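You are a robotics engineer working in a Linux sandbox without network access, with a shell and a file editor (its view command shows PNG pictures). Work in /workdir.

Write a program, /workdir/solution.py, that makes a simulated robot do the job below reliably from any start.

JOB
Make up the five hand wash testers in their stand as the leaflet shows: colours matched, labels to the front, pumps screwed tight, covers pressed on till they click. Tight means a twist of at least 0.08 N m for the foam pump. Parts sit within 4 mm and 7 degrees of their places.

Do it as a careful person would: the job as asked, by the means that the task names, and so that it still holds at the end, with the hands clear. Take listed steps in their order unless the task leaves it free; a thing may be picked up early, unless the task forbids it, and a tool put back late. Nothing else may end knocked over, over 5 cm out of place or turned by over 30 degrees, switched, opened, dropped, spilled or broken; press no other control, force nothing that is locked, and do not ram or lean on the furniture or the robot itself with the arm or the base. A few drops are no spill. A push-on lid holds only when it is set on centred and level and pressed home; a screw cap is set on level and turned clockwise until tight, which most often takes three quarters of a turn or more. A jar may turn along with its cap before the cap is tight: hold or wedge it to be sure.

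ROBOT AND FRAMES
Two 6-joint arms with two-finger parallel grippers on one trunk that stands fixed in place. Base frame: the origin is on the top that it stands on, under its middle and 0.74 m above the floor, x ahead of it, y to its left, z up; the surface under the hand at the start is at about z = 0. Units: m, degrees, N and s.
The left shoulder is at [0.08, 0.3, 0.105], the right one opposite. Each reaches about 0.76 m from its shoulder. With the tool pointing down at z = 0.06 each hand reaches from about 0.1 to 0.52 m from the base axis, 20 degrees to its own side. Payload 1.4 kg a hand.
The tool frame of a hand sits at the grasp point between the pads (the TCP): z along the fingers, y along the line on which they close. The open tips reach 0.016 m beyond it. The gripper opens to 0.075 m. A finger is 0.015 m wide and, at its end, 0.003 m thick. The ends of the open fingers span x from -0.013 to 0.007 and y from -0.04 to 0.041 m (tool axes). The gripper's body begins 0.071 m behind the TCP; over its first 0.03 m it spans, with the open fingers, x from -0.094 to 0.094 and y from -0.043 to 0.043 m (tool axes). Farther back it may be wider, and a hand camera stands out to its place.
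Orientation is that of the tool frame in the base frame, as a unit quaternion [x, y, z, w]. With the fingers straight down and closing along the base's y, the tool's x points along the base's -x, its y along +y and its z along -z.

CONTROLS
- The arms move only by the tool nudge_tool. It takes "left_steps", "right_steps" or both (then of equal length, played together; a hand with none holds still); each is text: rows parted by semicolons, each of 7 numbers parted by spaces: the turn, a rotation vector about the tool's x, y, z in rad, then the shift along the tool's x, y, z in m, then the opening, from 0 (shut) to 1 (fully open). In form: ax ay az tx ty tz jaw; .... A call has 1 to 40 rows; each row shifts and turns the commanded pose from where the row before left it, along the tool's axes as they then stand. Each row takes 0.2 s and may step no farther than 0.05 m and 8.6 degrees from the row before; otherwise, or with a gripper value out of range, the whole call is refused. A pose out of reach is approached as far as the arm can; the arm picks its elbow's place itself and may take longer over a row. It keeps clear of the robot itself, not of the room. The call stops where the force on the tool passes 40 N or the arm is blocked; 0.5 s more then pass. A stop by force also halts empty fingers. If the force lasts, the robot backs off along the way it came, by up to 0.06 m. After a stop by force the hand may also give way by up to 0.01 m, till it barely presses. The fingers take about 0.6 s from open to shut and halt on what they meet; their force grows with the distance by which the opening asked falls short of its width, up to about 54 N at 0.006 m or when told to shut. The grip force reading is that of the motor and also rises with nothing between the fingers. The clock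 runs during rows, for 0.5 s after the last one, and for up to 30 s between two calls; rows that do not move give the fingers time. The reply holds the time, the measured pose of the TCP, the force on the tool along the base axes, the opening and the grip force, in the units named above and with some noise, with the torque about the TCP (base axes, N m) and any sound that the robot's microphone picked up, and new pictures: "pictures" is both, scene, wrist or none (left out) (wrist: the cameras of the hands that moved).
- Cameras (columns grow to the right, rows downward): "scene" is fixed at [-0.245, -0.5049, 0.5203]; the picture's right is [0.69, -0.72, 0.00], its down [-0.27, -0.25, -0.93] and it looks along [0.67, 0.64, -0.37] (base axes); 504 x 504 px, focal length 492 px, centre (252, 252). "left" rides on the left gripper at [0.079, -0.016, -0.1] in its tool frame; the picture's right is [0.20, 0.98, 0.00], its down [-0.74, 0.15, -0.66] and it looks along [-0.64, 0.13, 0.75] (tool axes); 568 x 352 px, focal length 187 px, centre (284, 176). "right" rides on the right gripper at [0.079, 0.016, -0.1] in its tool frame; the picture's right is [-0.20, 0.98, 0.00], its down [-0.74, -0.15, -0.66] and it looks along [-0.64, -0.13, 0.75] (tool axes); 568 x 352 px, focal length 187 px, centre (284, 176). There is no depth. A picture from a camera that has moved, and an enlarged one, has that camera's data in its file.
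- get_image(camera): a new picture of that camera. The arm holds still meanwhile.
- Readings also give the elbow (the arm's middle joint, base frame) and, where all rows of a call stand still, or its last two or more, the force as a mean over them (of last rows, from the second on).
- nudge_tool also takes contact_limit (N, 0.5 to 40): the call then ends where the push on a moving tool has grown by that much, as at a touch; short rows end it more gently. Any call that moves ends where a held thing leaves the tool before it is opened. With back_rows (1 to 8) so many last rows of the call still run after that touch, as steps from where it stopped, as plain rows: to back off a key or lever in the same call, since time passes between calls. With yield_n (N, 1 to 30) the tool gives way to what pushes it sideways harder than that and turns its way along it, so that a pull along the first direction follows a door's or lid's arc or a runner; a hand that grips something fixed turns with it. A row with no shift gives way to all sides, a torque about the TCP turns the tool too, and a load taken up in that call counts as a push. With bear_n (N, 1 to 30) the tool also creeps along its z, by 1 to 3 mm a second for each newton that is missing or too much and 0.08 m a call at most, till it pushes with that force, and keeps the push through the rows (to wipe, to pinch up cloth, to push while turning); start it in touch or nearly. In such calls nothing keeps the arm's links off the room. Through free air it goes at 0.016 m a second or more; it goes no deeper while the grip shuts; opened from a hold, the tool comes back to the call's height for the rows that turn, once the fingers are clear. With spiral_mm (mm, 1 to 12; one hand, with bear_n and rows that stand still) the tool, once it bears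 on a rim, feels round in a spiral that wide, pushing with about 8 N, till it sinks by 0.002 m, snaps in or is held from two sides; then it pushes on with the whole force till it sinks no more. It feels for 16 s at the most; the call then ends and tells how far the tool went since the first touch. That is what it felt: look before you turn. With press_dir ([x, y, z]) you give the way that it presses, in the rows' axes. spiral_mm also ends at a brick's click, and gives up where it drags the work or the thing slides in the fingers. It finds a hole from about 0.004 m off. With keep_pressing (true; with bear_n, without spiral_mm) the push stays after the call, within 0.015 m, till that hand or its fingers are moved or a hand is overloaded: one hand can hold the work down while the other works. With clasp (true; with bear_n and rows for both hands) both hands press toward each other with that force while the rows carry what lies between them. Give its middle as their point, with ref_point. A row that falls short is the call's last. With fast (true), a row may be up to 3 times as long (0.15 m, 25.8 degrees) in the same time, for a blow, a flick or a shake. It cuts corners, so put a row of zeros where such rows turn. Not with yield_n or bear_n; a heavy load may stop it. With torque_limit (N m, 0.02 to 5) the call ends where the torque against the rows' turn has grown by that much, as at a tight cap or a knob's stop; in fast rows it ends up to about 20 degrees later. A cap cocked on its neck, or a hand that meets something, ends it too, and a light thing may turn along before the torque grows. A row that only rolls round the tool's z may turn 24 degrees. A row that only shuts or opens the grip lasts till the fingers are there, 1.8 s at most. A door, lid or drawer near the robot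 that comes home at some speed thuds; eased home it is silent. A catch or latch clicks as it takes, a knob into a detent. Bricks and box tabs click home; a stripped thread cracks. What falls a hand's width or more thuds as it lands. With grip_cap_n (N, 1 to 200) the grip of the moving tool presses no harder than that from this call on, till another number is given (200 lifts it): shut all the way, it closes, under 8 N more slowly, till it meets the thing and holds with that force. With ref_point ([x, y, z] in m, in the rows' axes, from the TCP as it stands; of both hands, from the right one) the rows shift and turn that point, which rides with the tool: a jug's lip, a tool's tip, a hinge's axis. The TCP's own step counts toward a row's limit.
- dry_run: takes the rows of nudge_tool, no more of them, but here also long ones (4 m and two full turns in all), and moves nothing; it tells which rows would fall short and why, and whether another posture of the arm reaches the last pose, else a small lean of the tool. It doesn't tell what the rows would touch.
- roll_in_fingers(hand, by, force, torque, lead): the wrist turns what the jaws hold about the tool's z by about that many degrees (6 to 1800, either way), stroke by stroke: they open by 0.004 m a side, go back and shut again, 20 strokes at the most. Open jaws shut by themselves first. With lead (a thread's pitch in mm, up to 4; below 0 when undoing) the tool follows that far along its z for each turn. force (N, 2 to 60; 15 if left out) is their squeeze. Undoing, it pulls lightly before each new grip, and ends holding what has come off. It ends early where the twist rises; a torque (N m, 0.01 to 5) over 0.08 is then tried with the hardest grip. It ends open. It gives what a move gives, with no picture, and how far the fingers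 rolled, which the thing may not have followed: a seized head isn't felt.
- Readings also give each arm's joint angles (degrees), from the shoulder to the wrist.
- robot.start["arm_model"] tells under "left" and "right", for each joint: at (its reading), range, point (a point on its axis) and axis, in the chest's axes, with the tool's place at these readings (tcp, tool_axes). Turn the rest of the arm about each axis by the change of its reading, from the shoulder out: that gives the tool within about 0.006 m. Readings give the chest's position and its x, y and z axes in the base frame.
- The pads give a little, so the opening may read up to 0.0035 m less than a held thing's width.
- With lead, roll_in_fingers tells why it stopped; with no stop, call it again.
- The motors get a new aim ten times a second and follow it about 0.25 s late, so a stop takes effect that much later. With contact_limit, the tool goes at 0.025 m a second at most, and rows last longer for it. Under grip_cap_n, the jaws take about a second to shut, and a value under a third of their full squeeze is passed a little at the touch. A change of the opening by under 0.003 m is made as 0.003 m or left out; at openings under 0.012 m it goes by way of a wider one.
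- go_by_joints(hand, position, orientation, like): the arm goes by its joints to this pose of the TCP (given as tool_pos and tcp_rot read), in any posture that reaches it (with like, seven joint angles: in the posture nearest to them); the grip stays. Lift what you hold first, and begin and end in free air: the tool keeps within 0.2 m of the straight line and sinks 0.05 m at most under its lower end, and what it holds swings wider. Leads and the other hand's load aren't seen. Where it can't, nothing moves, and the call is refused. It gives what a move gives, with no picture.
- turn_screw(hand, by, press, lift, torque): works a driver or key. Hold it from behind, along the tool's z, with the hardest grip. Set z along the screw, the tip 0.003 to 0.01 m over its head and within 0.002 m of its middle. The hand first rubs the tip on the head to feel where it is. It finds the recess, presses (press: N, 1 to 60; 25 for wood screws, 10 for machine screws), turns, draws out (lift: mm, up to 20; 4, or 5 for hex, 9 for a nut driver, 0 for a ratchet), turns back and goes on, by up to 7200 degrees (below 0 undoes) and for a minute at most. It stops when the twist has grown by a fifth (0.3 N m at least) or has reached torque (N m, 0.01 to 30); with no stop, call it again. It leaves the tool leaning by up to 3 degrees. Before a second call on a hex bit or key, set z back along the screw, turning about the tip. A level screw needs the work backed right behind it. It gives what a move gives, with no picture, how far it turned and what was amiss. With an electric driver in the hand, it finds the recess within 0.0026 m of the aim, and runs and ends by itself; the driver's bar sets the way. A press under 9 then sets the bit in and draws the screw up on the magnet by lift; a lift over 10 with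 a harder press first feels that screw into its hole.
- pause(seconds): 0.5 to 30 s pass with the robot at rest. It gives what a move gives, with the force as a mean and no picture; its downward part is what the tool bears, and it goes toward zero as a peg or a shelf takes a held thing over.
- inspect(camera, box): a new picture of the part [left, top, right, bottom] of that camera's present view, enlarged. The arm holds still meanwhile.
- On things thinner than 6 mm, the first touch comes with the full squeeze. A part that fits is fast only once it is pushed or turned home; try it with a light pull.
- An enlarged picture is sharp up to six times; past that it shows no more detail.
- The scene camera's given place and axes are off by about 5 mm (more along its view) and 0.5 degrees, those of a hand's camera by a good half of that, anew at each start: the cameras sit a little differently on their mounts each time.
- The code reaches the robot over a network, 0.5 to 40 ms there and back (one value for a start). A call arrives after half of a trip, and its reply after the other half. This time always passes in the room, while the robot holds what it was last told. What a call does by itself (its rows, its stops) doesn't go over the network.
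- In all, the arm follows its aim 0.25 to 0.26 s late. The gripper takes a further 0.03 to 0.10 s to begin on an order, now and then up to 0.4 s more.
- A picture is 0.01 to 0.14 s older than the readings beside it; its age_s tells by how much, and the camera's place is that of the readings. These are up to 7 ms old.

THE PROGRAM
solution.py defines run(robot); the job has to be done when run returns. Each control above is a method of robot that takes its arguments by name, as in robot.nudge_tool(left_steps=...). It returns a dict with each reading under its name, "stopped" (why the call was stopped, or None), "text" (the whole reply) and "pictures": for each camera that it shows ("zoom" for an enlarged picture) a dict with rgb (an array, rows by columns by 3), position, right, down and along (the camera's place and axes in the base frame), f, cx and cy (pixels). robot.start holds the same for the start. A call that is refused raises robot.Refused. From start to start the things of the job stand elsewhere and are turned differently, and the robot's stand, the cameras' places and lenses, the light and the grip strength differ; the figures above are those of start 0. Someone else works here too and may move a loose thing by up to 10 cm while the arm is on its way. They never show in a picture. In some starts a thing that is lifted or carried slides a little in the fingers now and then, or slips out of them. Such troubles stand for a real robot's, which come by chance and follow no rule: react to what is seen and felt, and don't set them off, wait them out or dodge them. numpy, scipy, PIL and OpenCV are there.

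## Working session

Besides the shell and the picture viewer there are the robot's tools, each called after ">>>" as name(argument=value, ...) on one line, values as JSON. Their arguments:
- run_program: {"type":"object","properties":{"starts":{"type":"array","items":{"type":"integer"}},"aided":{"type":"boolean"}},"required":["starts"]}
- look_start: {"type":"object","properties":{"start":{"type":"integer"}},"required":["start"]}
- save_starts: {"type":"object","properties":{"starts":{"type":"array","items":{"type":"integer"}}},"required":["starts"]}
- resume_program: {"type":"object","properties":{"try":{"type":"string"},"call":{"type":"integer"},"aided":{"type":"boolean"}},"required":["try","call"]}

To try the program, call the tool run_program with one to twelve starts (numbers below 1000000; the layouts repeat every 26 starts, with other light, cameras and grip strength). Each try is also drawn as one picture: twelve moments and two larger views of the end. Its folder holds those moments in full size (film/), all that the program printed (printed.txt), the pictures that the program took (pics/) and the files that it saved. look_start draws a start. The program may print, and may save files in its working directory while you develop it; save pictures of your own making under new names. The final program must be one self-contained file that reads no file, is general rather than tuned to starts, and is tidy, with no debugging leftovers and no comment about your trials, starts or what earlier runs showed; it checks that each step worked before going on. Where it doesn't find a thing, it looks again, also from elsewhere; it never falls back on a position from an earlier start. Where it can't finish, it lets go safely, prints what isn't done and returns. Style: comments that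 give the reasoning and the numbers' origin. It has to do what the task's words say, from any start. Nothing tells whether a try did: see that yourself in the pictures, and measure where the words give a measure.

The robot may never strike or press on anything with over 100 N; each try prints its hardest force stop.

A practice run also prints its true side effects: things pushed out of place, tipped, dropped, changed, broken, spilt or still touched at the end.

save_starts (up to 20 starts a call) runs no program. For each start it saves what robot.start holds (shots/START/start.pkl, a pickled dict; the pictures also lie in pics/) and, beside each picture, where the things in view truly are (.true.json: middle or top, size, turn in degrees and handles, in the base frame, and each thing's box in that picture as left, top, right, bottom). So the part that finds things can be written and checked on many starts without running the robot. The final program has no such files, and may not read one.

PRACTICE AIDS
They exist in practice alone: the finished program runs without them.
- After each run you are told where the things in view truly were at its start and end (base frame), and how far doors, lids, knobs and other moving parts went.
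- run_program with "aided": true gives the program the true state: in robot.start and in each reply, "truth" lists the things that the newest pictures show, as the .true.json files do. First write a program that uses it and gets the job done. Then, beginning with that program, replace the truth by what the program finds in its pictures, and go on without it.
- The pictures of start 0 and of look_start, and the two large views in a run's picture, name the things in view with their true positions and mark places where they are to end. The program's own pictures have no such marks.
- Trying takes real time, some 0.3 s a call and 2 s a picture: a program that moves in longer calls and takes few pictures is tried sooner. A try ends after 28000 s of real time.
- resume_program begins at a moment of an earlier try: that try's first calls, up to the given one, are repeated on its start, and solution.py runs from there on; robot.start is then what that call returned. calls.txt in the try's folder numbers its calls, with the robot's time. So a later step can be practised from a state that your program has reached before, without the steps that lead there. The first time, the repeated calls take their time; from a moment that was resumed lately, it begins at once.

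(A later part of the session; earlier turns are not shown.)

```bash
cd /workdir && wc -l src/*.py dev/*.py && cat src/10_geom.py src/20_shapes.py
```

```text
   116 src/10_geom.py
   157 src/20_shapes.py
   181 src/30_picture.py
    81 src/40_chain.py
   157 src/50_belief.py
   183 src/60_arm.py
    87 src/70_search.py
   187 src/75_world.py
   117 src/80_plan.py
    64 src/85_survey.py
    70 dev/ba.py
     4 dev/build.py
    27 dev/col.py
    36 dev/kin.py
    13 dev/lay.py
    16 dev/log.py
     7 dev/m2.py
    11 dev/m3.py
    18 dev/m4.py
    22 dev/meas.py
    11 dev/mm.py
    10 dev/mont.py
     8 dev/r1.py
    44 dev/rp.py
    22 dev/t1.py
    23 dev/t10.py
    12 dev/t11.py
    14 dev/t12.py
    26 dev/t13.py
    65 dev/t2.py
    30 dev/t3.py
    27 dev/t4.py
    20 dev/t5.py
    15 dev/t6.py
    11 dev/t7.py
    17 dev/t8.py
    35 dev/t9.py
    56 dev/x0.py
    41 dev/x1.py
    28 dev/x2.py
    16 dev/x3.py
     8 dev/x4.py
  2093 total
import copy
import math

import cv2
import numpy as np
from scipy.linalg import block_diag
from scipy.spatial import ConvexHull

MM = 0.001
DEG = math.pi / 180
UP = np.array([0.0, 0.0, 1.0])


class Trouble(Exception):
    """A step did not work out; the text says what was seen or felt."""


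# ---------------------------------------------------------------- poses

def rot(vector):
    return cv2.Rodrigues(np.asarray(vector, float))[0]


def rotvec(R):
    """The rotation vector of R; the sine form keeps very small turns exact."""
    v = np.array([R[2, 1] - R[1, 2], R[0, 2] - R[2, 0], R[1, 0] - R[0, 1]]) / 2
    s, c = np.linalg.norm(v), (np.trace(R) - 1) / 2
    if c < -0.9:
        return cv2.Rodrigues(np.ascontiguousarray(R))[0].ravel()
    return v * (math.atan2(s, c) / s) if s > 1e-9 else v


def from_quaternion(xyzw):
    sine = size(xyzw[:3])
    return rot(np.multiply(xyzw[:3], 2 * math.atan2(sine, xyzw[3]) / max(sine, 1e-9)))


def to_quaternion(R):
    vector = rotvec(R)
    return np.r_[vector * np.sinc(size(vector) / (2 * math.pi)) / 2, math.cos(size(vector) / 2)]


def pose(p=(0, 0, 0), R=None):
    T = np.eye(4)
    T[:3, 3] = p
    if R is not None:
        T[:3, :3] = R
    return T


def standing(x, y, z=0.0, yaw=0.0):
    return pose((x, y, z), rot(UP * yaw))


def inverse(T):
    return pose(-T[:3, :3].T @ T[:3, 3], T[:3, :3].T)


def place(T, points):
    return np.asarray(points) @ T[:3, :3].T + T[:3, 3]


def carried(frames, balls):
    """Balls (x, y, z, radius) given in each of an array of frames, in the base frame."""
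    centres = balls[..., :3] @ frames[:, :3, :3].transpose(0, 2, 1) + frames[:, None, :3, 3]
    return np.concatenate([centres, np.broadcast_to(balls[..., 3:], centres.shape[:2] + (1,))], 2)


def shifted(T, by):
    """A pose, or an array of poses, moved along the base axes."""
    result = np.array(T)
    result[..., :3, 3] += by
    return result


def twisted(T, twist):
    """T after a shift (first three) and a turn (last three) along its own axes."""
    return T @ pose(twist[:3], rot(twist[3:]))


def gap(A, B):
    """Shift and turn, along the base axes, that lead from A to B."""
    return np.r_[B[:3, 3] - A[:3, 3], rotvec(B[:3, :3] @ A[:3, :3].T)]


def moved(T, step):
    """T after a shift and turn along the base axes: undoes gap()."""
    return pose(T[:3, 3] + step[:3], rot(step[3:]) @ T[:3, :3])


def own_axes(T):
    """Maps a small motion along T's own axes to (shift at the base origin, turn)."""
    R, M = T[:3, :3], np.zeros((6, 6))
    M[:3, :3] = M[3:, 3:] = R
    M[:3, 3:] = np.cross(T[:3, 3], R.T).T
    return M


def yaw_of(T):
    return math.atan2(T[1, 0], T[0, 0])


def lean_of(T):
    return math.acos(np.clip(T[2, 2], -1, 1))


def wrap(angle):
    return (angle + math.pi) % (2 * math.pi) - math.pi


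def unit(v):
    return v / np.linalg.norm(v)


def size(v):
    return float(np.linalg.norm(v))
# ---------------------------------------------------------------- shapes
# Sizes in mm, measured in enlarged pictures. Each thing's frame is at the middle of its foot.

def ring(z, half_x, half_y=None, corner=None, n=8):
    """Points round a rounded rectangle, or a circle if only a radius is given."""
    half_y = half_x if half_y is None else half_y
    corner = half_x if corner is None else corner
    a = (np.arange(4 * n) + 0.5) * math.pi / (2 * n)
    c, s = np.cos(a), np.sin(a)
    x = np.sign(c) * (half_x - corner) + corner * c
    y = np.sign(s) * (half_y - corner) + corner * s
    return np.c_[x, y, np.full(4 * n, z)] * MM


class Solid:
    """A convex piece. Its corners give its outline, its faces tell what it hides.

    `look` names what its edge is told by: "own" paint, "wood", "white", "dark", or None for no edge.
    """

    def __init__(self, look, corners, coarse=None, rounding=0.0):
        self.look, self.corners, self.rounding = look, corners, rounding
        self.coarse = corners if coarse is None else coarse
        faces = ConvexHull(self.coarse).equations
        self.faces = faces[np.unique(np.round(faces, 4), axis=0, return_index=True)[1]]
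        self.centre, self.half = (corners.max(0) + corners.min(0)) / 2, np.ptp(corners, axis=0) / 2

    def hides(self, eye, points, margin):
        """Which lines of sight meet the piece, grown by margin: before their points, and at all."""
        normals = self.faces[:, :3]
        at_eye = normals @ eye + self.faces[:, 3] - margin
        rate = (points - eye) @ normals.T
        cross = -at_eye / np.where(np.abs(rate) < 1e-12, 1e-12, rate)
        enter = np.where(rate < 0, cross, 0).max(1)
        leave = np.where(rate >= 0, cross, np.inf).min(1)
        return (enter < leave) & (enter < 1), enter < leave

    def distance(self, points):
        """Signed distance from the upright, round-cornered box that encloses the piece."""
        x, y, z = (np.abs(points - self.centre) - self.half).T
        x, y = x + self.rounding, y + self.rounding
        side = np.hypot(np.maximum(x, 0), np.maximum(y, 0)) + np.minimum(np.maximum(x, y), 0) - self.rounding
        return np.hypot(np.maximum(side, 0), np.maximum(z, 0)) + np.minimum(np.maximum(side, z), 0)


def turned(look, *rings, at=(0, 0, 0)):
    fine, coarse = (np.vstack([ring(*r, n=n) for r in rings]) + np.multiply(at, MM) for n in (8, 3))
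    return Solid(look, fine, coarse, max(r[-1] for r in rings if r[1] == max(w[1] for w in rings)) * MM)


def block(look, x, y, z):
    return Solid(look, np.array([(a, b, c) for a in x for b in y for c in z]) * MM)


class Shape:
    """Convex pieces, and the rims of holes, which look darker inside."""

    def __init__(self, solids, rims=()):
        self.solids, self.rims = solids, rims
        self.corners = np.vstack([s.coarse for s in solids])
        self.low, self.high = self.corners.min(0), self.corners.max(0)
        self.middle = (self.low + self.high) / 2
        self.radius = np.linalg.norm(self.corners - self.middle, axis=1).max()


# The leaflet's order of the pockets, from the left for someone who faces the tags. The tags are on
# the stand's -y face, and a bottle's label is on its own -y face.
COLOURS = ("pink", "yellow", "green", "blue", "orange")
POCKET_X = dict(zip(COLOURS, np.arange(-2, 3) * 76 * MM))
STAND_TOP, POCKET_FLOOR = 34 * MM, 6 * MM
STAND = Shape([block("wood", (-195, 195), (-34.8, 34.8), (0, 34))],
              [np.array([(x + a * 23.8 * MM, b * 16.8 * MM, STAND_TOP) for a, b in ((1, 1), (-1, 1), (-1, -1), (1, -1))])
               for x in POCKET_X.values()])
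RACK = Shape([block("wood", (-130, 130), (-38, 38), (0, 6)), block("wood", (-130, 130), (-22, 22), (6, 71))])
RACK_PITCH = 50 * MM
BOTTLE = Shape([turned("own", (0, 20.3, 13.2, 2.4), (2, 22.4, 15.3, 3.4), (70.5, 22.4, 15.3, 3.4),
                       (72.7, 20.4, 13.3, 2.4), (74, 11.5)),
                turned("own", (72, 11.5), (85.5, 11.5), (86.5, 10.8))], [ring(86.5, 8.4)])
# From the tip up: tube, chamber, collar, the tier that takes the cover, stem and head.
PUMP = Shape([turned(None, (0, 2), (42, 2)), turned(None, (40, 2), (46, 6), (57.5, 6)),
              turned("own", (57.5, 16.2), (58.5, 16.7), (72.3, 16.7), (73.3, 16)),
              turned("own", (72.3, 13.3), (80.6, 13.3), (82.1, 12.1)),
              turned(None, (82.1, 5), (90.6, 5)), turned("white", (90.6, 9), (100.6, 9), (101.6, 8))])
COVER = Shape([turned("own", (0, 15.5), (33.5, 15.5), (34.2, 14.8))])

# The hand, in the tool frame. A finger's pad lies in y = 0: rows of z, its back edge's x, its thickness.
FINGER = np.array([(14.5, -6.1, 1.75), (-14, -27.5, 7.1), (-37, -43.3, 16.9), (-57, -90, 23), (-74, -90, 25)])
FINGER_FRONT = 7.0
HAND = Shape([block(None, (-95, 7), (-48, 48), (-110, -70)), turned(None, (-175, 30), (-94, 30), at=(-44, 0, 0))])
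LENS = Shape([block(None, (-16, 16), (-16, 16), (-30, 2))])
FULL_OPENING = 0.075


def finger_shape(side):
    cuts = [[(x, side * y, z) for x, y in ((FINGER_FRONT, 0), (FINGER_FRONT, thick), (back, 0), (back, 1.75))]
            for z, back, thick in FINGER]
    return Shape([Solid(look, np.array(a + b) * MM) for look, a, b in zip(("dark", "dark", None, None), cuts, cuts[1:])])


def hand_balls():
    """Balls that fill the shut hand: x, y, z, radius, and the side to which each goes as the hand opens.

    The last one is the camera's, counted from its lens.
    """
    balls = []
    for z, count in ((13.5, 2), (7, 3), (0, 3), (-8, 3), (-17, 4), (-28, 4), (-42, 4), (-60, 5)):
        back, thick = (np.interp(-z, -FINGER[:, 0], column) for column in FINGER[:, 1:].T)
        radius = max(thick / 2, 2.0)
        balls += [(x, side * thick / 2, z, radius, side) for side in (1, -1)
                  for x in np.linspace(back + radius, FINGER_FRONT - radius, count)]
    balls += [(x, y, -86, 17, 0) for x in (-82, -56, -30, -6) for y in (-32, 0, 32)]
    balls += [(-44, 0, -120, 34, 0), (-44, 0, -160, 38, 0), (20, 0, -120, 14, 0), (55, 0, -118, 18, 0), (9, 0, -12, 23, 0)]
    return np.array(balls) * (MM, MM, MM, MM, 1)


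HAND_BALLS = hand_balls()
DOWN = np.diag([-1.0, 1.0, -1.0])
PAD = np.array([0.0, 0.0, 8 * MM])    # the spot between the pads that goes onto a thing's axis


def tool_pose(p, heading, tilt):
    """A pose whose fingers point down, tilted about the closing line toward the heading."""
    return pose(p, rot(UP * heading) @ rot((0, -tilt, 0)) @ DOWN)


def yaws(frame, step_deg, span_deg=360):
    """A frame turned about the upright through the base origin, in even steps."""
    return np.array([standing(0, 0, 0, a * DEG) @ frame for a in range(0, span_deg, step_deg)])


def resting(grip_height, height, axis=(0, 0, 0)):
    """A thing turned by `axis` (degrees), with its grip point at a height over the origin."""
    return pose((0, 0, height * MM), rot(np.multiply(axis, DEG))) @ pose((0, 0, -grip_height * MM))


class Kind:
    """What bottles, pumps and covers each have in common.

    sides: the headings from which the pads close on it, with its width there. A round thing has one
    and may be spun to any. rests: the ways in which it stands or lies, the proper one first.
    """

    def __init__(self, name, shape, grip_height, sides, squeeze, rests):
        self.name, self.shape, self.squeeze, self.round = name, shape, squeeze, len(sides) == 1
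        self.grip = np.array([0, 0, grip_height * MM])
        self.rests = [resting(grip_height, *rest) for rest in rests]
        self.spins = yaws(np.eye(4), 15 if self.round else 360)
        choices = [(heading * DEG, tilt * DEG, width * MM) for heading, width in sides for tilt in range(-140, 141, 10)]
        self.grasps = np.array([tool_pose(self.grip, heading, tilt) @ pose(-PAD) for heading, tilt, _ in choices])
        self.widths = np.array([width for _, _, width in choices])


# Grip heights leave the fingertips clear of the stand, the rack's top and the pump's collar.
BOTTLES = Kind("bottle", BOTTLE, 52, [(0, 31), (90, 45), (180, 31), (270, 45)], 20,
               [(52,), (15.3, (90, 0, 0)), (22.4, (0, 90, 0))])
PUMPS = Kind("pump", PUMP, 69.5, [(0, 33.4)], 15, [(83.5,), (16.5, (0, 100, 0))])
COVERS = Kind("cover", COVER, 20, [(0, 31)], 8, [(20,), (15.5, (0, 90, 0))])
```

```bash
cd /workdir && cat src/30_picture.py src/40_chain.py src/50_belief.py
```

```text
# ---------------------------------------------------------------- pictures

# Hue (degrees) and saturation of each paint and of the wood, with the grey top made neutral.
PAINT = {"pink": (-32, -2, 0.27, 0.85), "yellow": (41, 54, 0.62, 1.2), "green": (105, 150, 0.38, 1.2),
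         "blue": (207, 232, 0.52, 1.2), "orange": (3, 23.5, 0.81, 1.2), "wood": (17, 39, 0.30, 0.83)}


def hue_and_saturation(rgb):
    hsv = cv2.cvtColor(np.ascontiguousarray(rgb, np.float32), cv2.COLOR_RGB2HSV)
    # Grain makes near-black pixels look colourful, so their saturation is faded out.
    return (hsv[..., 0] + 60) % 360 - 60, hsv[..., 1] * np.clip((hsv[..., 2] - 6) / 10, 0, 1)


def paint_share(hue, saturation, look):
    """0 to 1: how well each pixel matches a paint."""
    low, high, pale, deep = PAINT[look]
    by_hue = np.minimum(hue - low, high - hue) / 4 + 0.5
    by_saturation = np.minimum(saturation - pale, deep - saturation) / 0.1 + 0.5
    return np.clip(by_hue, 0, 1) * np.clip(by_saturation, 0, 1)


def grey_balance(rgb):
    """The colour cast, from the nearly grey pixels: top and walls fill most of a whole picture."""
    pixels = rgb[::3, ::3].reshape(-1, 3).astype(np.float32)
    top = pixels.max(1)
    grey = pixels[(top > 45) & (top < 245) & (top - pixels.min(1) < 0.3 * top)]
    return np.median(grey / grey.mean(1, keepdims=True), 0)


class Picture:
    """A picture with its lens. `frame` is where the camera is now believed to have been."""

    def __init__(self, data, camera, balance):
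        self.camera, self.f = camera, data["f"]
        self.centre = np.array([data["cx"], data["cy"]]) - 0.5
        self.rgb = cv2.GaussianBlur(data["rgb"].astype(np.float32) / balance, (0, 0), 0.7)
        self.extent = np.array(self.rgb.shape[1::-1])
        axes = rot(rotvec(np.array([data["right"], data["down"], data["along"]], float).T))
        self.frame = pose(data["position"], axes)
        self.unsure, self.shares = 0.0, {}

    def follow_camera(self, n):
        """Takes the camera's newest place, unless it has moved on; tells how the filter moves the picture."""
        if self.unsure:
            return np.zeros((6, n))
        self.frame = self.camera.frame
        return self.camera.motion(n)

    def still(self):
        """A copy that no longer follows or corrects its camera, and is trusted to a millimetre."""
        picture = copy.copy(self)
        picture.unsure = 1 * MM
        return picture

    def share(self, look):
        if not self.shares:
            hue, saturation = hue_and_saturation(self.rgb)
            self.shares.update({name: paint_share(hue, saturation, name) for name in PAINT})
        return self.shares[look]

    def project(self, points):
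        """Pixels and depths of points given in the base frame."""
        local = (points - self.frame[:3, 3]) @ self.frame[:3, :3]
        depth = local[..., 2]
        return local[..., :2] / np.maximum(depth, 1e-3)[..., None] * self.f + self.centre, depth

    def shows(self, pixels, depth, border=0):
        return (depth > 0.015) & (pixels >= border).all(-1) & (pixels <= self.extent - 1 - border).all(-1)

    def rays(self, pixels):
        flat = (np.asarray(pixels, float) - self.centre) / self.f
        return np.concatenate([flat, np.ones_like(flat[..., :1])], -1) @ self.frame[:3, :3].T

    def sample(self, pixels):
        pixels = pixels.astype(np.float32)
        return cv2.remap(self.rgb, pixels[..., 0], pixels[..., 1], cv2.INTER_LINEAR, borderMode=cv2.BORDER_REPLICATE)

    def find_edges(self, pixels, normals, look, reach):
        """How far along each outward normal the true edge lies (px), and how clear it is (0 to 1)."""
        band = 4
        steps = np.arange(-reach - band, reach + band + 1)
        lines = pixels[:, None] + steps[:, None] * normals[:, None]
        side = (normals[:, ::-1] * (1, -1))[:, None]
        profile = sum(self.sample(lines + k * side) for k in (-1, 0, 1)) / 3
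        if look in PAINT:
            level = paint_share(*hue_and_saturation(profile), look)
        else:
            level = np.log(profile.mean(2) + 6) * (-1.6 if look == "dark" else 2.5)
        sums = np.cumsum(np.pad(level, ((0, 0), (1, 0))), 1)
        at = np.arange(band, len(steps) - band)
        contrast = ((sums[:, at] - sums[:, at - band]) - (sums[:, at + band + 1] - sums[:, at + 1])) / band
        if look == "white":
            contrast = np.abs(contrast)
        # Of several edges the nearer one is likelier.
        nearness = 1 - 0.5 * (steps[at] / (reach + 1)) ** 2
        best = at[np.argmax(np.tanh(contrast) * nearness, 1)]
        rows = np.arange(len(pixels))
        clear = np.clip(contrast[rows, best - band], 0, 1)
        # A paint's share flips off-centre in a blurred edge; the steepest colour change does not.
        slope = np.zeros(level.shape)
        slope[:, 1:-1] = np.linalg.norm(profile[:, 2:] - profile[:, :-2], axis=2)
        near = best[:, None] + np.arange(-2, 3)
        peak = near[rows, np.argmax(slope[rows[:, None], near], 1)]
        a, b, c = (slope[rows, peak + k] for k in (-1, 0, 1))
        fraction = np.clip((a - c) / np.minimum(2 * (a - 2 * b + c), -1e-6), -0.5, 0.5)
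        inside = self.shows(lines[rows, peak], np.ones(len(rows)), border=band)
        return steps[peak] + fraction, clear * inside


def along_loop(picture, loop, spacing):
    """Evenly spread points on a closed line in space, with their normals out of it in the picture."""
    eye, axis = picture.frame[:3, 3], picture.frame[:3, 2]
    a, b = loop, np.roll(loop, -1, 0)
    da, db = (a - eye) @ axis, (b - eye) @ axis
    front = np.minimum(da, db) > 0.015
    pa, pb = picture.project(a)[0], picture.project(b)[0]
    length = np.linalg.norm(pb - pa, axis=1) * front
    ends = np.cumsum(length)
    marks = np.arange(spacing / 2, ends[-1], max(spacing, ends[-1] / 2000))
    k = np.searchsorted(ends, marks)
    share = 1 - (ends[k] - marks) / length[k]
    share = share * da[k] / (share * da[k] + (1 - share) * db[k])
    points = a[k] + share[:, None] * (b[k] - a[k])
    normals = ((pb - pa)[k] / length[k, None])[:, ::-1] * (1, -1)
    # Which way round the loop runs is judged in space, as part of it may lie behind the camera.
    if np.cross(a - loop.mean(0), b - loop.mean(0)).sum(0) @ (loop.mean(0) - eye) < 0:
        normals = -normals
    return points, normals


def outline_loop(eye, corners):
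    """The corners of a convex piece that make its outline as seen from eye, in order."""
    rays = corners - eye
    rays /= np.linalg.norm(rays, axis=1, keepdims=True)
    axis = unit(rays.mean(0))
    u = unit(np.cross(axis, (0.6, 0.64, 0.48)))
    flat = np.c_[rays @ u, rays @ np.cross(axis, u)] / np.maximum(rays @ axis, 0.02)[:, None]
    return corners[cv2.convexHull(flat.astype(np.float32) * 1000, returnPoints=False).ravel()]


def outline(picture, thing, others, spacing=5):
    """Visible edge points of a thing: a list of (look, points, normals), one for each piece."""
    eye, T = picture.frame[:3, 3], thing.frame
    loops = [(s.look, s, outline_loop(eye, place(T, s.corners))) for s in thing.shape.solids if s.look]
    if (eye - T[:3, 3]) @ T[:3, 2] > thing.shape.high[2]:
        loops += [("dark", None, place(T, rim)) for rim in thing.shape.rims]
    found = []
    for look, solid, loop in loops:
        points, normals = along_loop(picture, loop, spacing)
        keep = picture.shows(*picture.project(points), border=3)
        points, normals = points[keep], normals[keep]
        if not len(points):
            continue
        look = thing.colour if look == "own" else look
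        keep = np.ones(len(points), bool)
        if solid is not None:
            own_eye, own_points = place(inverse(T), eye), place(inverse(T), points)
            for other in thing.shape.solids:
                if other is not solid:
                    before, in_line = other.hides(own_eye, own_points, 0.3 * MM)
                    keep &= ~(in_line if other.look == solid.look else before)
        keep &= ~hidden(eye, points, [o for o in others if o is not thing])
        if keep.any():
            found.append((look, points[keep], normals[keep]))
    return found


def hidden(eye, points, things, blur=1.5 * MM):
    """Which points lie behind one of the things, or within blur of that."""
    result = np.zeros(len(points), bool)
    rays = points - eye
    rays /= np.linalg.norm(rays, axis=1, keepdims=True)
    for thing in things:
        to_middle = place(thing.frame, thing.shape.middle) - eye
        near = to_middle @ to_middle - np.maximum(rays @ to_middle, 0) ** 2 < (thing.shape.radius + blur) ** 2
        if near.any():
            back = inverse(thing.frame)
            own_eye, own_points = place(back, eye), place(back, points[near])
            for solid in thing.shape.solids:
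                result[near] |= solid.hides(own_eye, own_points, blur)[0]
    return result
# ---------------------------------------------------------------- kinematics

REAL_JOINTS = [0, 1, 3, 4, 5, 6]    # the third of the seven readings is a dummy


def turns(axis, angles):
    """Rotation matrices about one axis for an array of angles."""
    K = np.cross(np.eye(3), axis)
    a = np.asarray(angles)[..., None, None]
    return np.eye(3) + np.sin(a) * K + (1 - np.cos(a)) * (K @ K)


def spin(R, v):
    return (R @ np.asarray(v)[..., None])[..., 0]


def angle_about(axis, a, b):
    """The turn about axis that brings a in line with b."""
    return np.arctan2(np.cross(a, b) @ axis, (a * b).sum(-1) - (a @ axis) * (b @ axis))


class Chain:
    """One arm's geometry as the robot describes it. All methods take whole arrays of poses."""

    def __init__(self, model, chest):
        self.at = np.radians(model["at"])[REAL_JOINTS]
        self.low, self.high = np.radians(model["range"])[REAL_JOINTS].T
        self.points = np.array(model["point"])[REAL_JOINTS] + chest
        self.axes = np.array([unit(a) for a in np.array(model["axis"])[REAL_JOINTS]])
        self.home = pose(np.add(model["tcp"], chest), rot(rotvec(np.array(model["tool_axes"]).T)))
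        # The last two axes cross in the plane of the arm, which allows a solution in closed form.
        self.wrist = self.points[5] + self.axes[5] * ((self.points[4] - self.points[5]) @ self.axes[5])
        # A straight elbow and a wrist turned square to the arm lose a freedom: keep well short of both.
        straight = self.at[2] - angle_about(self.axes[1], *np.diff(self.points[1:4], axis=0))
        self.low[2] = straight + 15 * DEG
        self.low[4] += 12 * DEG
        self.high[4] -= 12 * DEG

    def links(self, q):
        """How each link has moved from where the model shows it."""
        T = np.zeros(q.shape + (4, 4))
        for i in range(6):
            R = turns(self.axes[i], q[..., i] - self.at[i])
            T[..., i, :3, :3], T[..., i, :3, 3], T[..., i, 3, 3] = R, self.points[i] - R @ self.points[i], 1
            if i:
                T[..., i, :, :] = T[..., i - 1, :, :] @ T[..., i, :, :]
        return T

    def forward(self, q):
        return self.links(q)[..., 5, :, :] @ self.home

    def screws(self, q, about=np.zeros(3)):
        """Shift of the point `about` and turn of the hand for a unit turn of each joint (6 by 6)."""
        T = self.links(q)
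        axes = spin(T[:, :3, :3], self.axes)
        points = spin(T[:, :3, :3], self.points) + T[:, :3, 3]
        return np.vstack([np.cross(axes, about - points).T, axes.T])

    def solve(self, T):
        """Joint angles, elbow up, for tool poses; not a number where a pose is too far off."""
        (p1, p2, p3, p4, _, _), (a1, a2, _, _, a5, a6) = self.points, self.axes
        D = T @ inverse(self.home)
        wrist = D[..., :3, :3] @ self.wrist + D[..., :3, 3]
        t1 = angle_about(a1, self.wrist - p1, wrist - p1)
        back = turns(a1, -t1)
        R = back @ D[..., :3, :3]
        side, across = a2 @ a6, a2 @ np.cross(a5, a6)
        t5 = (np.arcsin(np.clip((R @ a6) @ a2, -1, 1)) - math.asin(side)) * np.sign(across)
        R5 = turns(a5, t5)
        pitch = angle_about(a2, R5 @ a6, R @ a6)
        t6 = angle_about(a6, a2 @ R, a2 @ R5)
        reach = spin(back, wrist - p1) + p1 - turns(a2, pitch) @ (self.wrist - p4) - p2
        upper, fore = p3 - p2, p4 - p3
        bend = ((reach ** 2).sum(-1) - upper @ upper - fore @ fore) / (2 * size(upper) * size(fore))
        t3 = np.arccos(np.where(np.abs(bend) < 1, bend, np.nan)) - angle_about(a2, upper, fore)
        t2 = angle_about(a2, upper + turns(a2, t3) @ fore, reach)
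        return self.at + np.stack([t1, t2, t3, wrap(pitch - t2 - t3), t5, t6], -1)

    def room(self, q):
        """How far the tightest joint is from its end; below 0 where there is no solution."""
        return np.nan_to_num(np.minimum(q - self.low, self.high - q).min(-1), nan=-1.0)
# ---------------------------------------------------------------- what is believed

class Thing:
    """Something with a place. It rides on its parent: a hand, the stand, a bottle or nothing."""

    def __init__(self, shape, state=None, parent=None, colour=None, name=None):
        self.shape, self.state, self.parent, self.colour, self.name = shape, state, parent, colour, name
        self.slot, self.found = None, False

    @property
    def frame(self):
        return self.state if self.parent is None else self.parent.frame @ self.state

    def adjust(self, state, step):
        self.state = twisted(state, step)

    def motion(self, n):
        """How it moves (shift at the base origin, turn) with each of the filter's n numbers."""
        M = np.zeros((6, n)) if self.parent is None else self.parent.motion(n)
        if self.slot is not None:
            M[:, self.slot] = own_axes(self.frame)
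        return M


class Part(Thing):
    """A bottle, pump or cover. `facing` sums up the signs that a bottle's label is on its -y face."""

    def __init__(self, kind, colour):
        super().__init__(kind.shape, np.eye(4), colour=colour, name=f"{colour} {kind.name}")
        self.kind, self.facing = kind, 0.0

    @property
    def upright(self):
        return lean_of(self.frame) < 25 * DEG


class Belief:
    """One Kalman filter over all that is known only roughly: cameras, joints and things.

    The readings are degrees off and the pockets leave under a millimetre, so every picture is used to
    correct the arm that took it as well as the things that it shows.
    """

    def __init__(self):
        self.P, self.members = np.zeros((0, 0)), []

    def admit(self, member, sigmas):
        member.slot = slice(len(self.P), len(self.P) + len(sigmas))
        self.P = block_diag(self.P, np.diag(np.square(sigmas)))
        self.members.append(member)
        return member

    def put(self, thing, frame, parent=None):
        """Starts a thing afresh at a place; doubt() then says how well that is known."""
        thing.parent, thing.state = parent, frame if parent is None else inverse(parent.frame) @ frame
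        self.P[thing.slot, :] = self.P[:, thing.slot] = 0

    def doubt(self, thing, shift_mm, turn_deg, axes=None):
        """Adds doubt along and about the axes of the frame `axes`; by default upright ones at its middle."""
        T = thing.frame
        axes = pose(place(T, thing.shape.middle)) if axes is None else axes
        sigmas = np.r_[np.multiply(shift_mm, MM), np.multiply(turn_deg, DEG)]
        M = np.linalg.solve(own_axes(T), own_axes(axes)) * sigmas
        self.P[thing.slot, thing.slot] += M @ M.T

    def save(self):
        return self.P.copy(), [(m, m.state, getattr(m, "parent", None)) for m in self.members]

    def restore(self, saved):
        self.P = saved[0].copy()
        for member, state, parent in saved[1]:
            member.parent = parent
            member.adjust(state, np.zeros(member.slot.stop - member.slot.start))

    def fit(self, pictures, things, blockers, start=None):
        """Moves the belief until the things' outlines lie on the pictures' edges.

        `start` is a first guess at the correction. Returns for each thing how many outline points
        should show, and at how many of them an edge was found.
        """
        n, before = len(self.P), [m.state for m in self.members]
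        total, first_reach, dropped, P = np.zeros(n) if start is None else start, {}, set(), self.P
        for narrowing in (1, 0.45, 0.2, 0) if start is None else (0.45, 0.3, 0.2, 0):
            for member, state in zip(self.members, before):
                member.adjust(state, total[member.slot])
            groups = []
            for picture in pictures:
                lens = picture.follow_camera(n)
                for thing in things:
                    group = Edges(picture, thing, blockers, thing.motion(n) - lens)
                    if len(group.pull):
                        key = (picture, thing)
                        group.search(max(3, round(narrowing * first_reach.setdefault(key, group.spread(self.P)))))
                        group.used = key not in dropped
                        groups.append(group)
            step = np.zeros(n)
            for patience in (3, 1.5, 1, 1):
                A, b = np.zeros((n, n)), np.zeros(n)
                for group in groups:
                    if group.used:
                        weighted = group.pull.T * group.weights(step, patience)
                        A += group.motion.T @ (weighted @ group.pull) @ group.motion
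                        b += group.motion.T @ (weighted @ group.offset)
                P = np.linalg.solve(np.eye(n) + self.P @ A, self.P)
                step = P @ (b + A @ total) - total
            total = total + step
            # What still finds few edges is elsewhere or hidden, and must not pull at the rest.
            if narrowing < 0.3:
                dropped = {(g.picture, g.thing) for g in groups if g.matched(step).mean() < 0.3}
        for member, state in zip(self.members, before):
            member.adjust(state, total[member.slot])
        self.P = (P + P.T) / 2
        for picture in pictures:
            picture.follow_camera(n)
        support = {thing: np.zeros(2) for thing in things}
        for group in groups:
            support[group.thing] += len(group.pull), group.matched(step).sum()
        return support


class Edges:
    """One thing's outline in one picture, and the edges found near it."""

    def __init__(self, picture, thing, blockers, motion):
        self.picture, self.thing, self.motion = picture, thing, motion
        self.pieces = outline(picture, thing, [b for b in blockers if b is not picture.camera])
        points = np.vstack([np.zeros((0, 3))] + [piece[1] for piece in self.pieces])
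        normals = np.vstack([np.zeros((0, 2))] + [piece[2] for piece in self.pieces])
        pixels, depth = picture.project(points)
        along = np.c_[normals * picture.f, -((pixels - picture.centre) * normals).sum(1)] / depth[:, None]
        along = along @ picture.frame[:3, :3].T
        self.pull = np.c_[along, np.cross(points, along)]
        # Edges are found to 0.35 px and the shapes are good to 0.2 mm.
        self.noise = np.hypot(0.35, (0.2 * MM + picture.unsure) * picture.f / depth)

    def spread(self, P):
        """How far from the outline (px) its edges may lie, by what is not yet known."""
        variance = ((self.pull @ (self.motion @ P @ self.motion.T)) * self.pull).sum(1)
        return min(2.5 * math.sqrt(np.percentile(variance + self.noise ** 2, 75)) + 2, 40)

    def search(self, reach):
        found = [self.picture.find_edges(self.picture.project(points)[0], normals, look, reach)
                 for look, points, normals in self.pieces]
        self.reach = reach
        self.offset, clear = (np.concatenate(column) for column in zip(*found))
        self.clear = clear > 0.35

    def misfit(self, step):
        return np.abs(self.offset - self.pull @ (self.motion @ step))

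    def weights(self, step, patience):
        scale = patience * np.maximum(1.5 * self.noise, self.reach / 6)
        # Neighbouring points err alike, so a whole outline counts as some 25 measurements.
        return self.clear / (1 + (self.misfit(step) / scale) ** 2) ** 2 / self.noise ** 2 * min(1, 25 / len(self.noise))

    def matched(self, step):
        return self.clear & (self.misfit(step) < 2.5 * self.noise)
```

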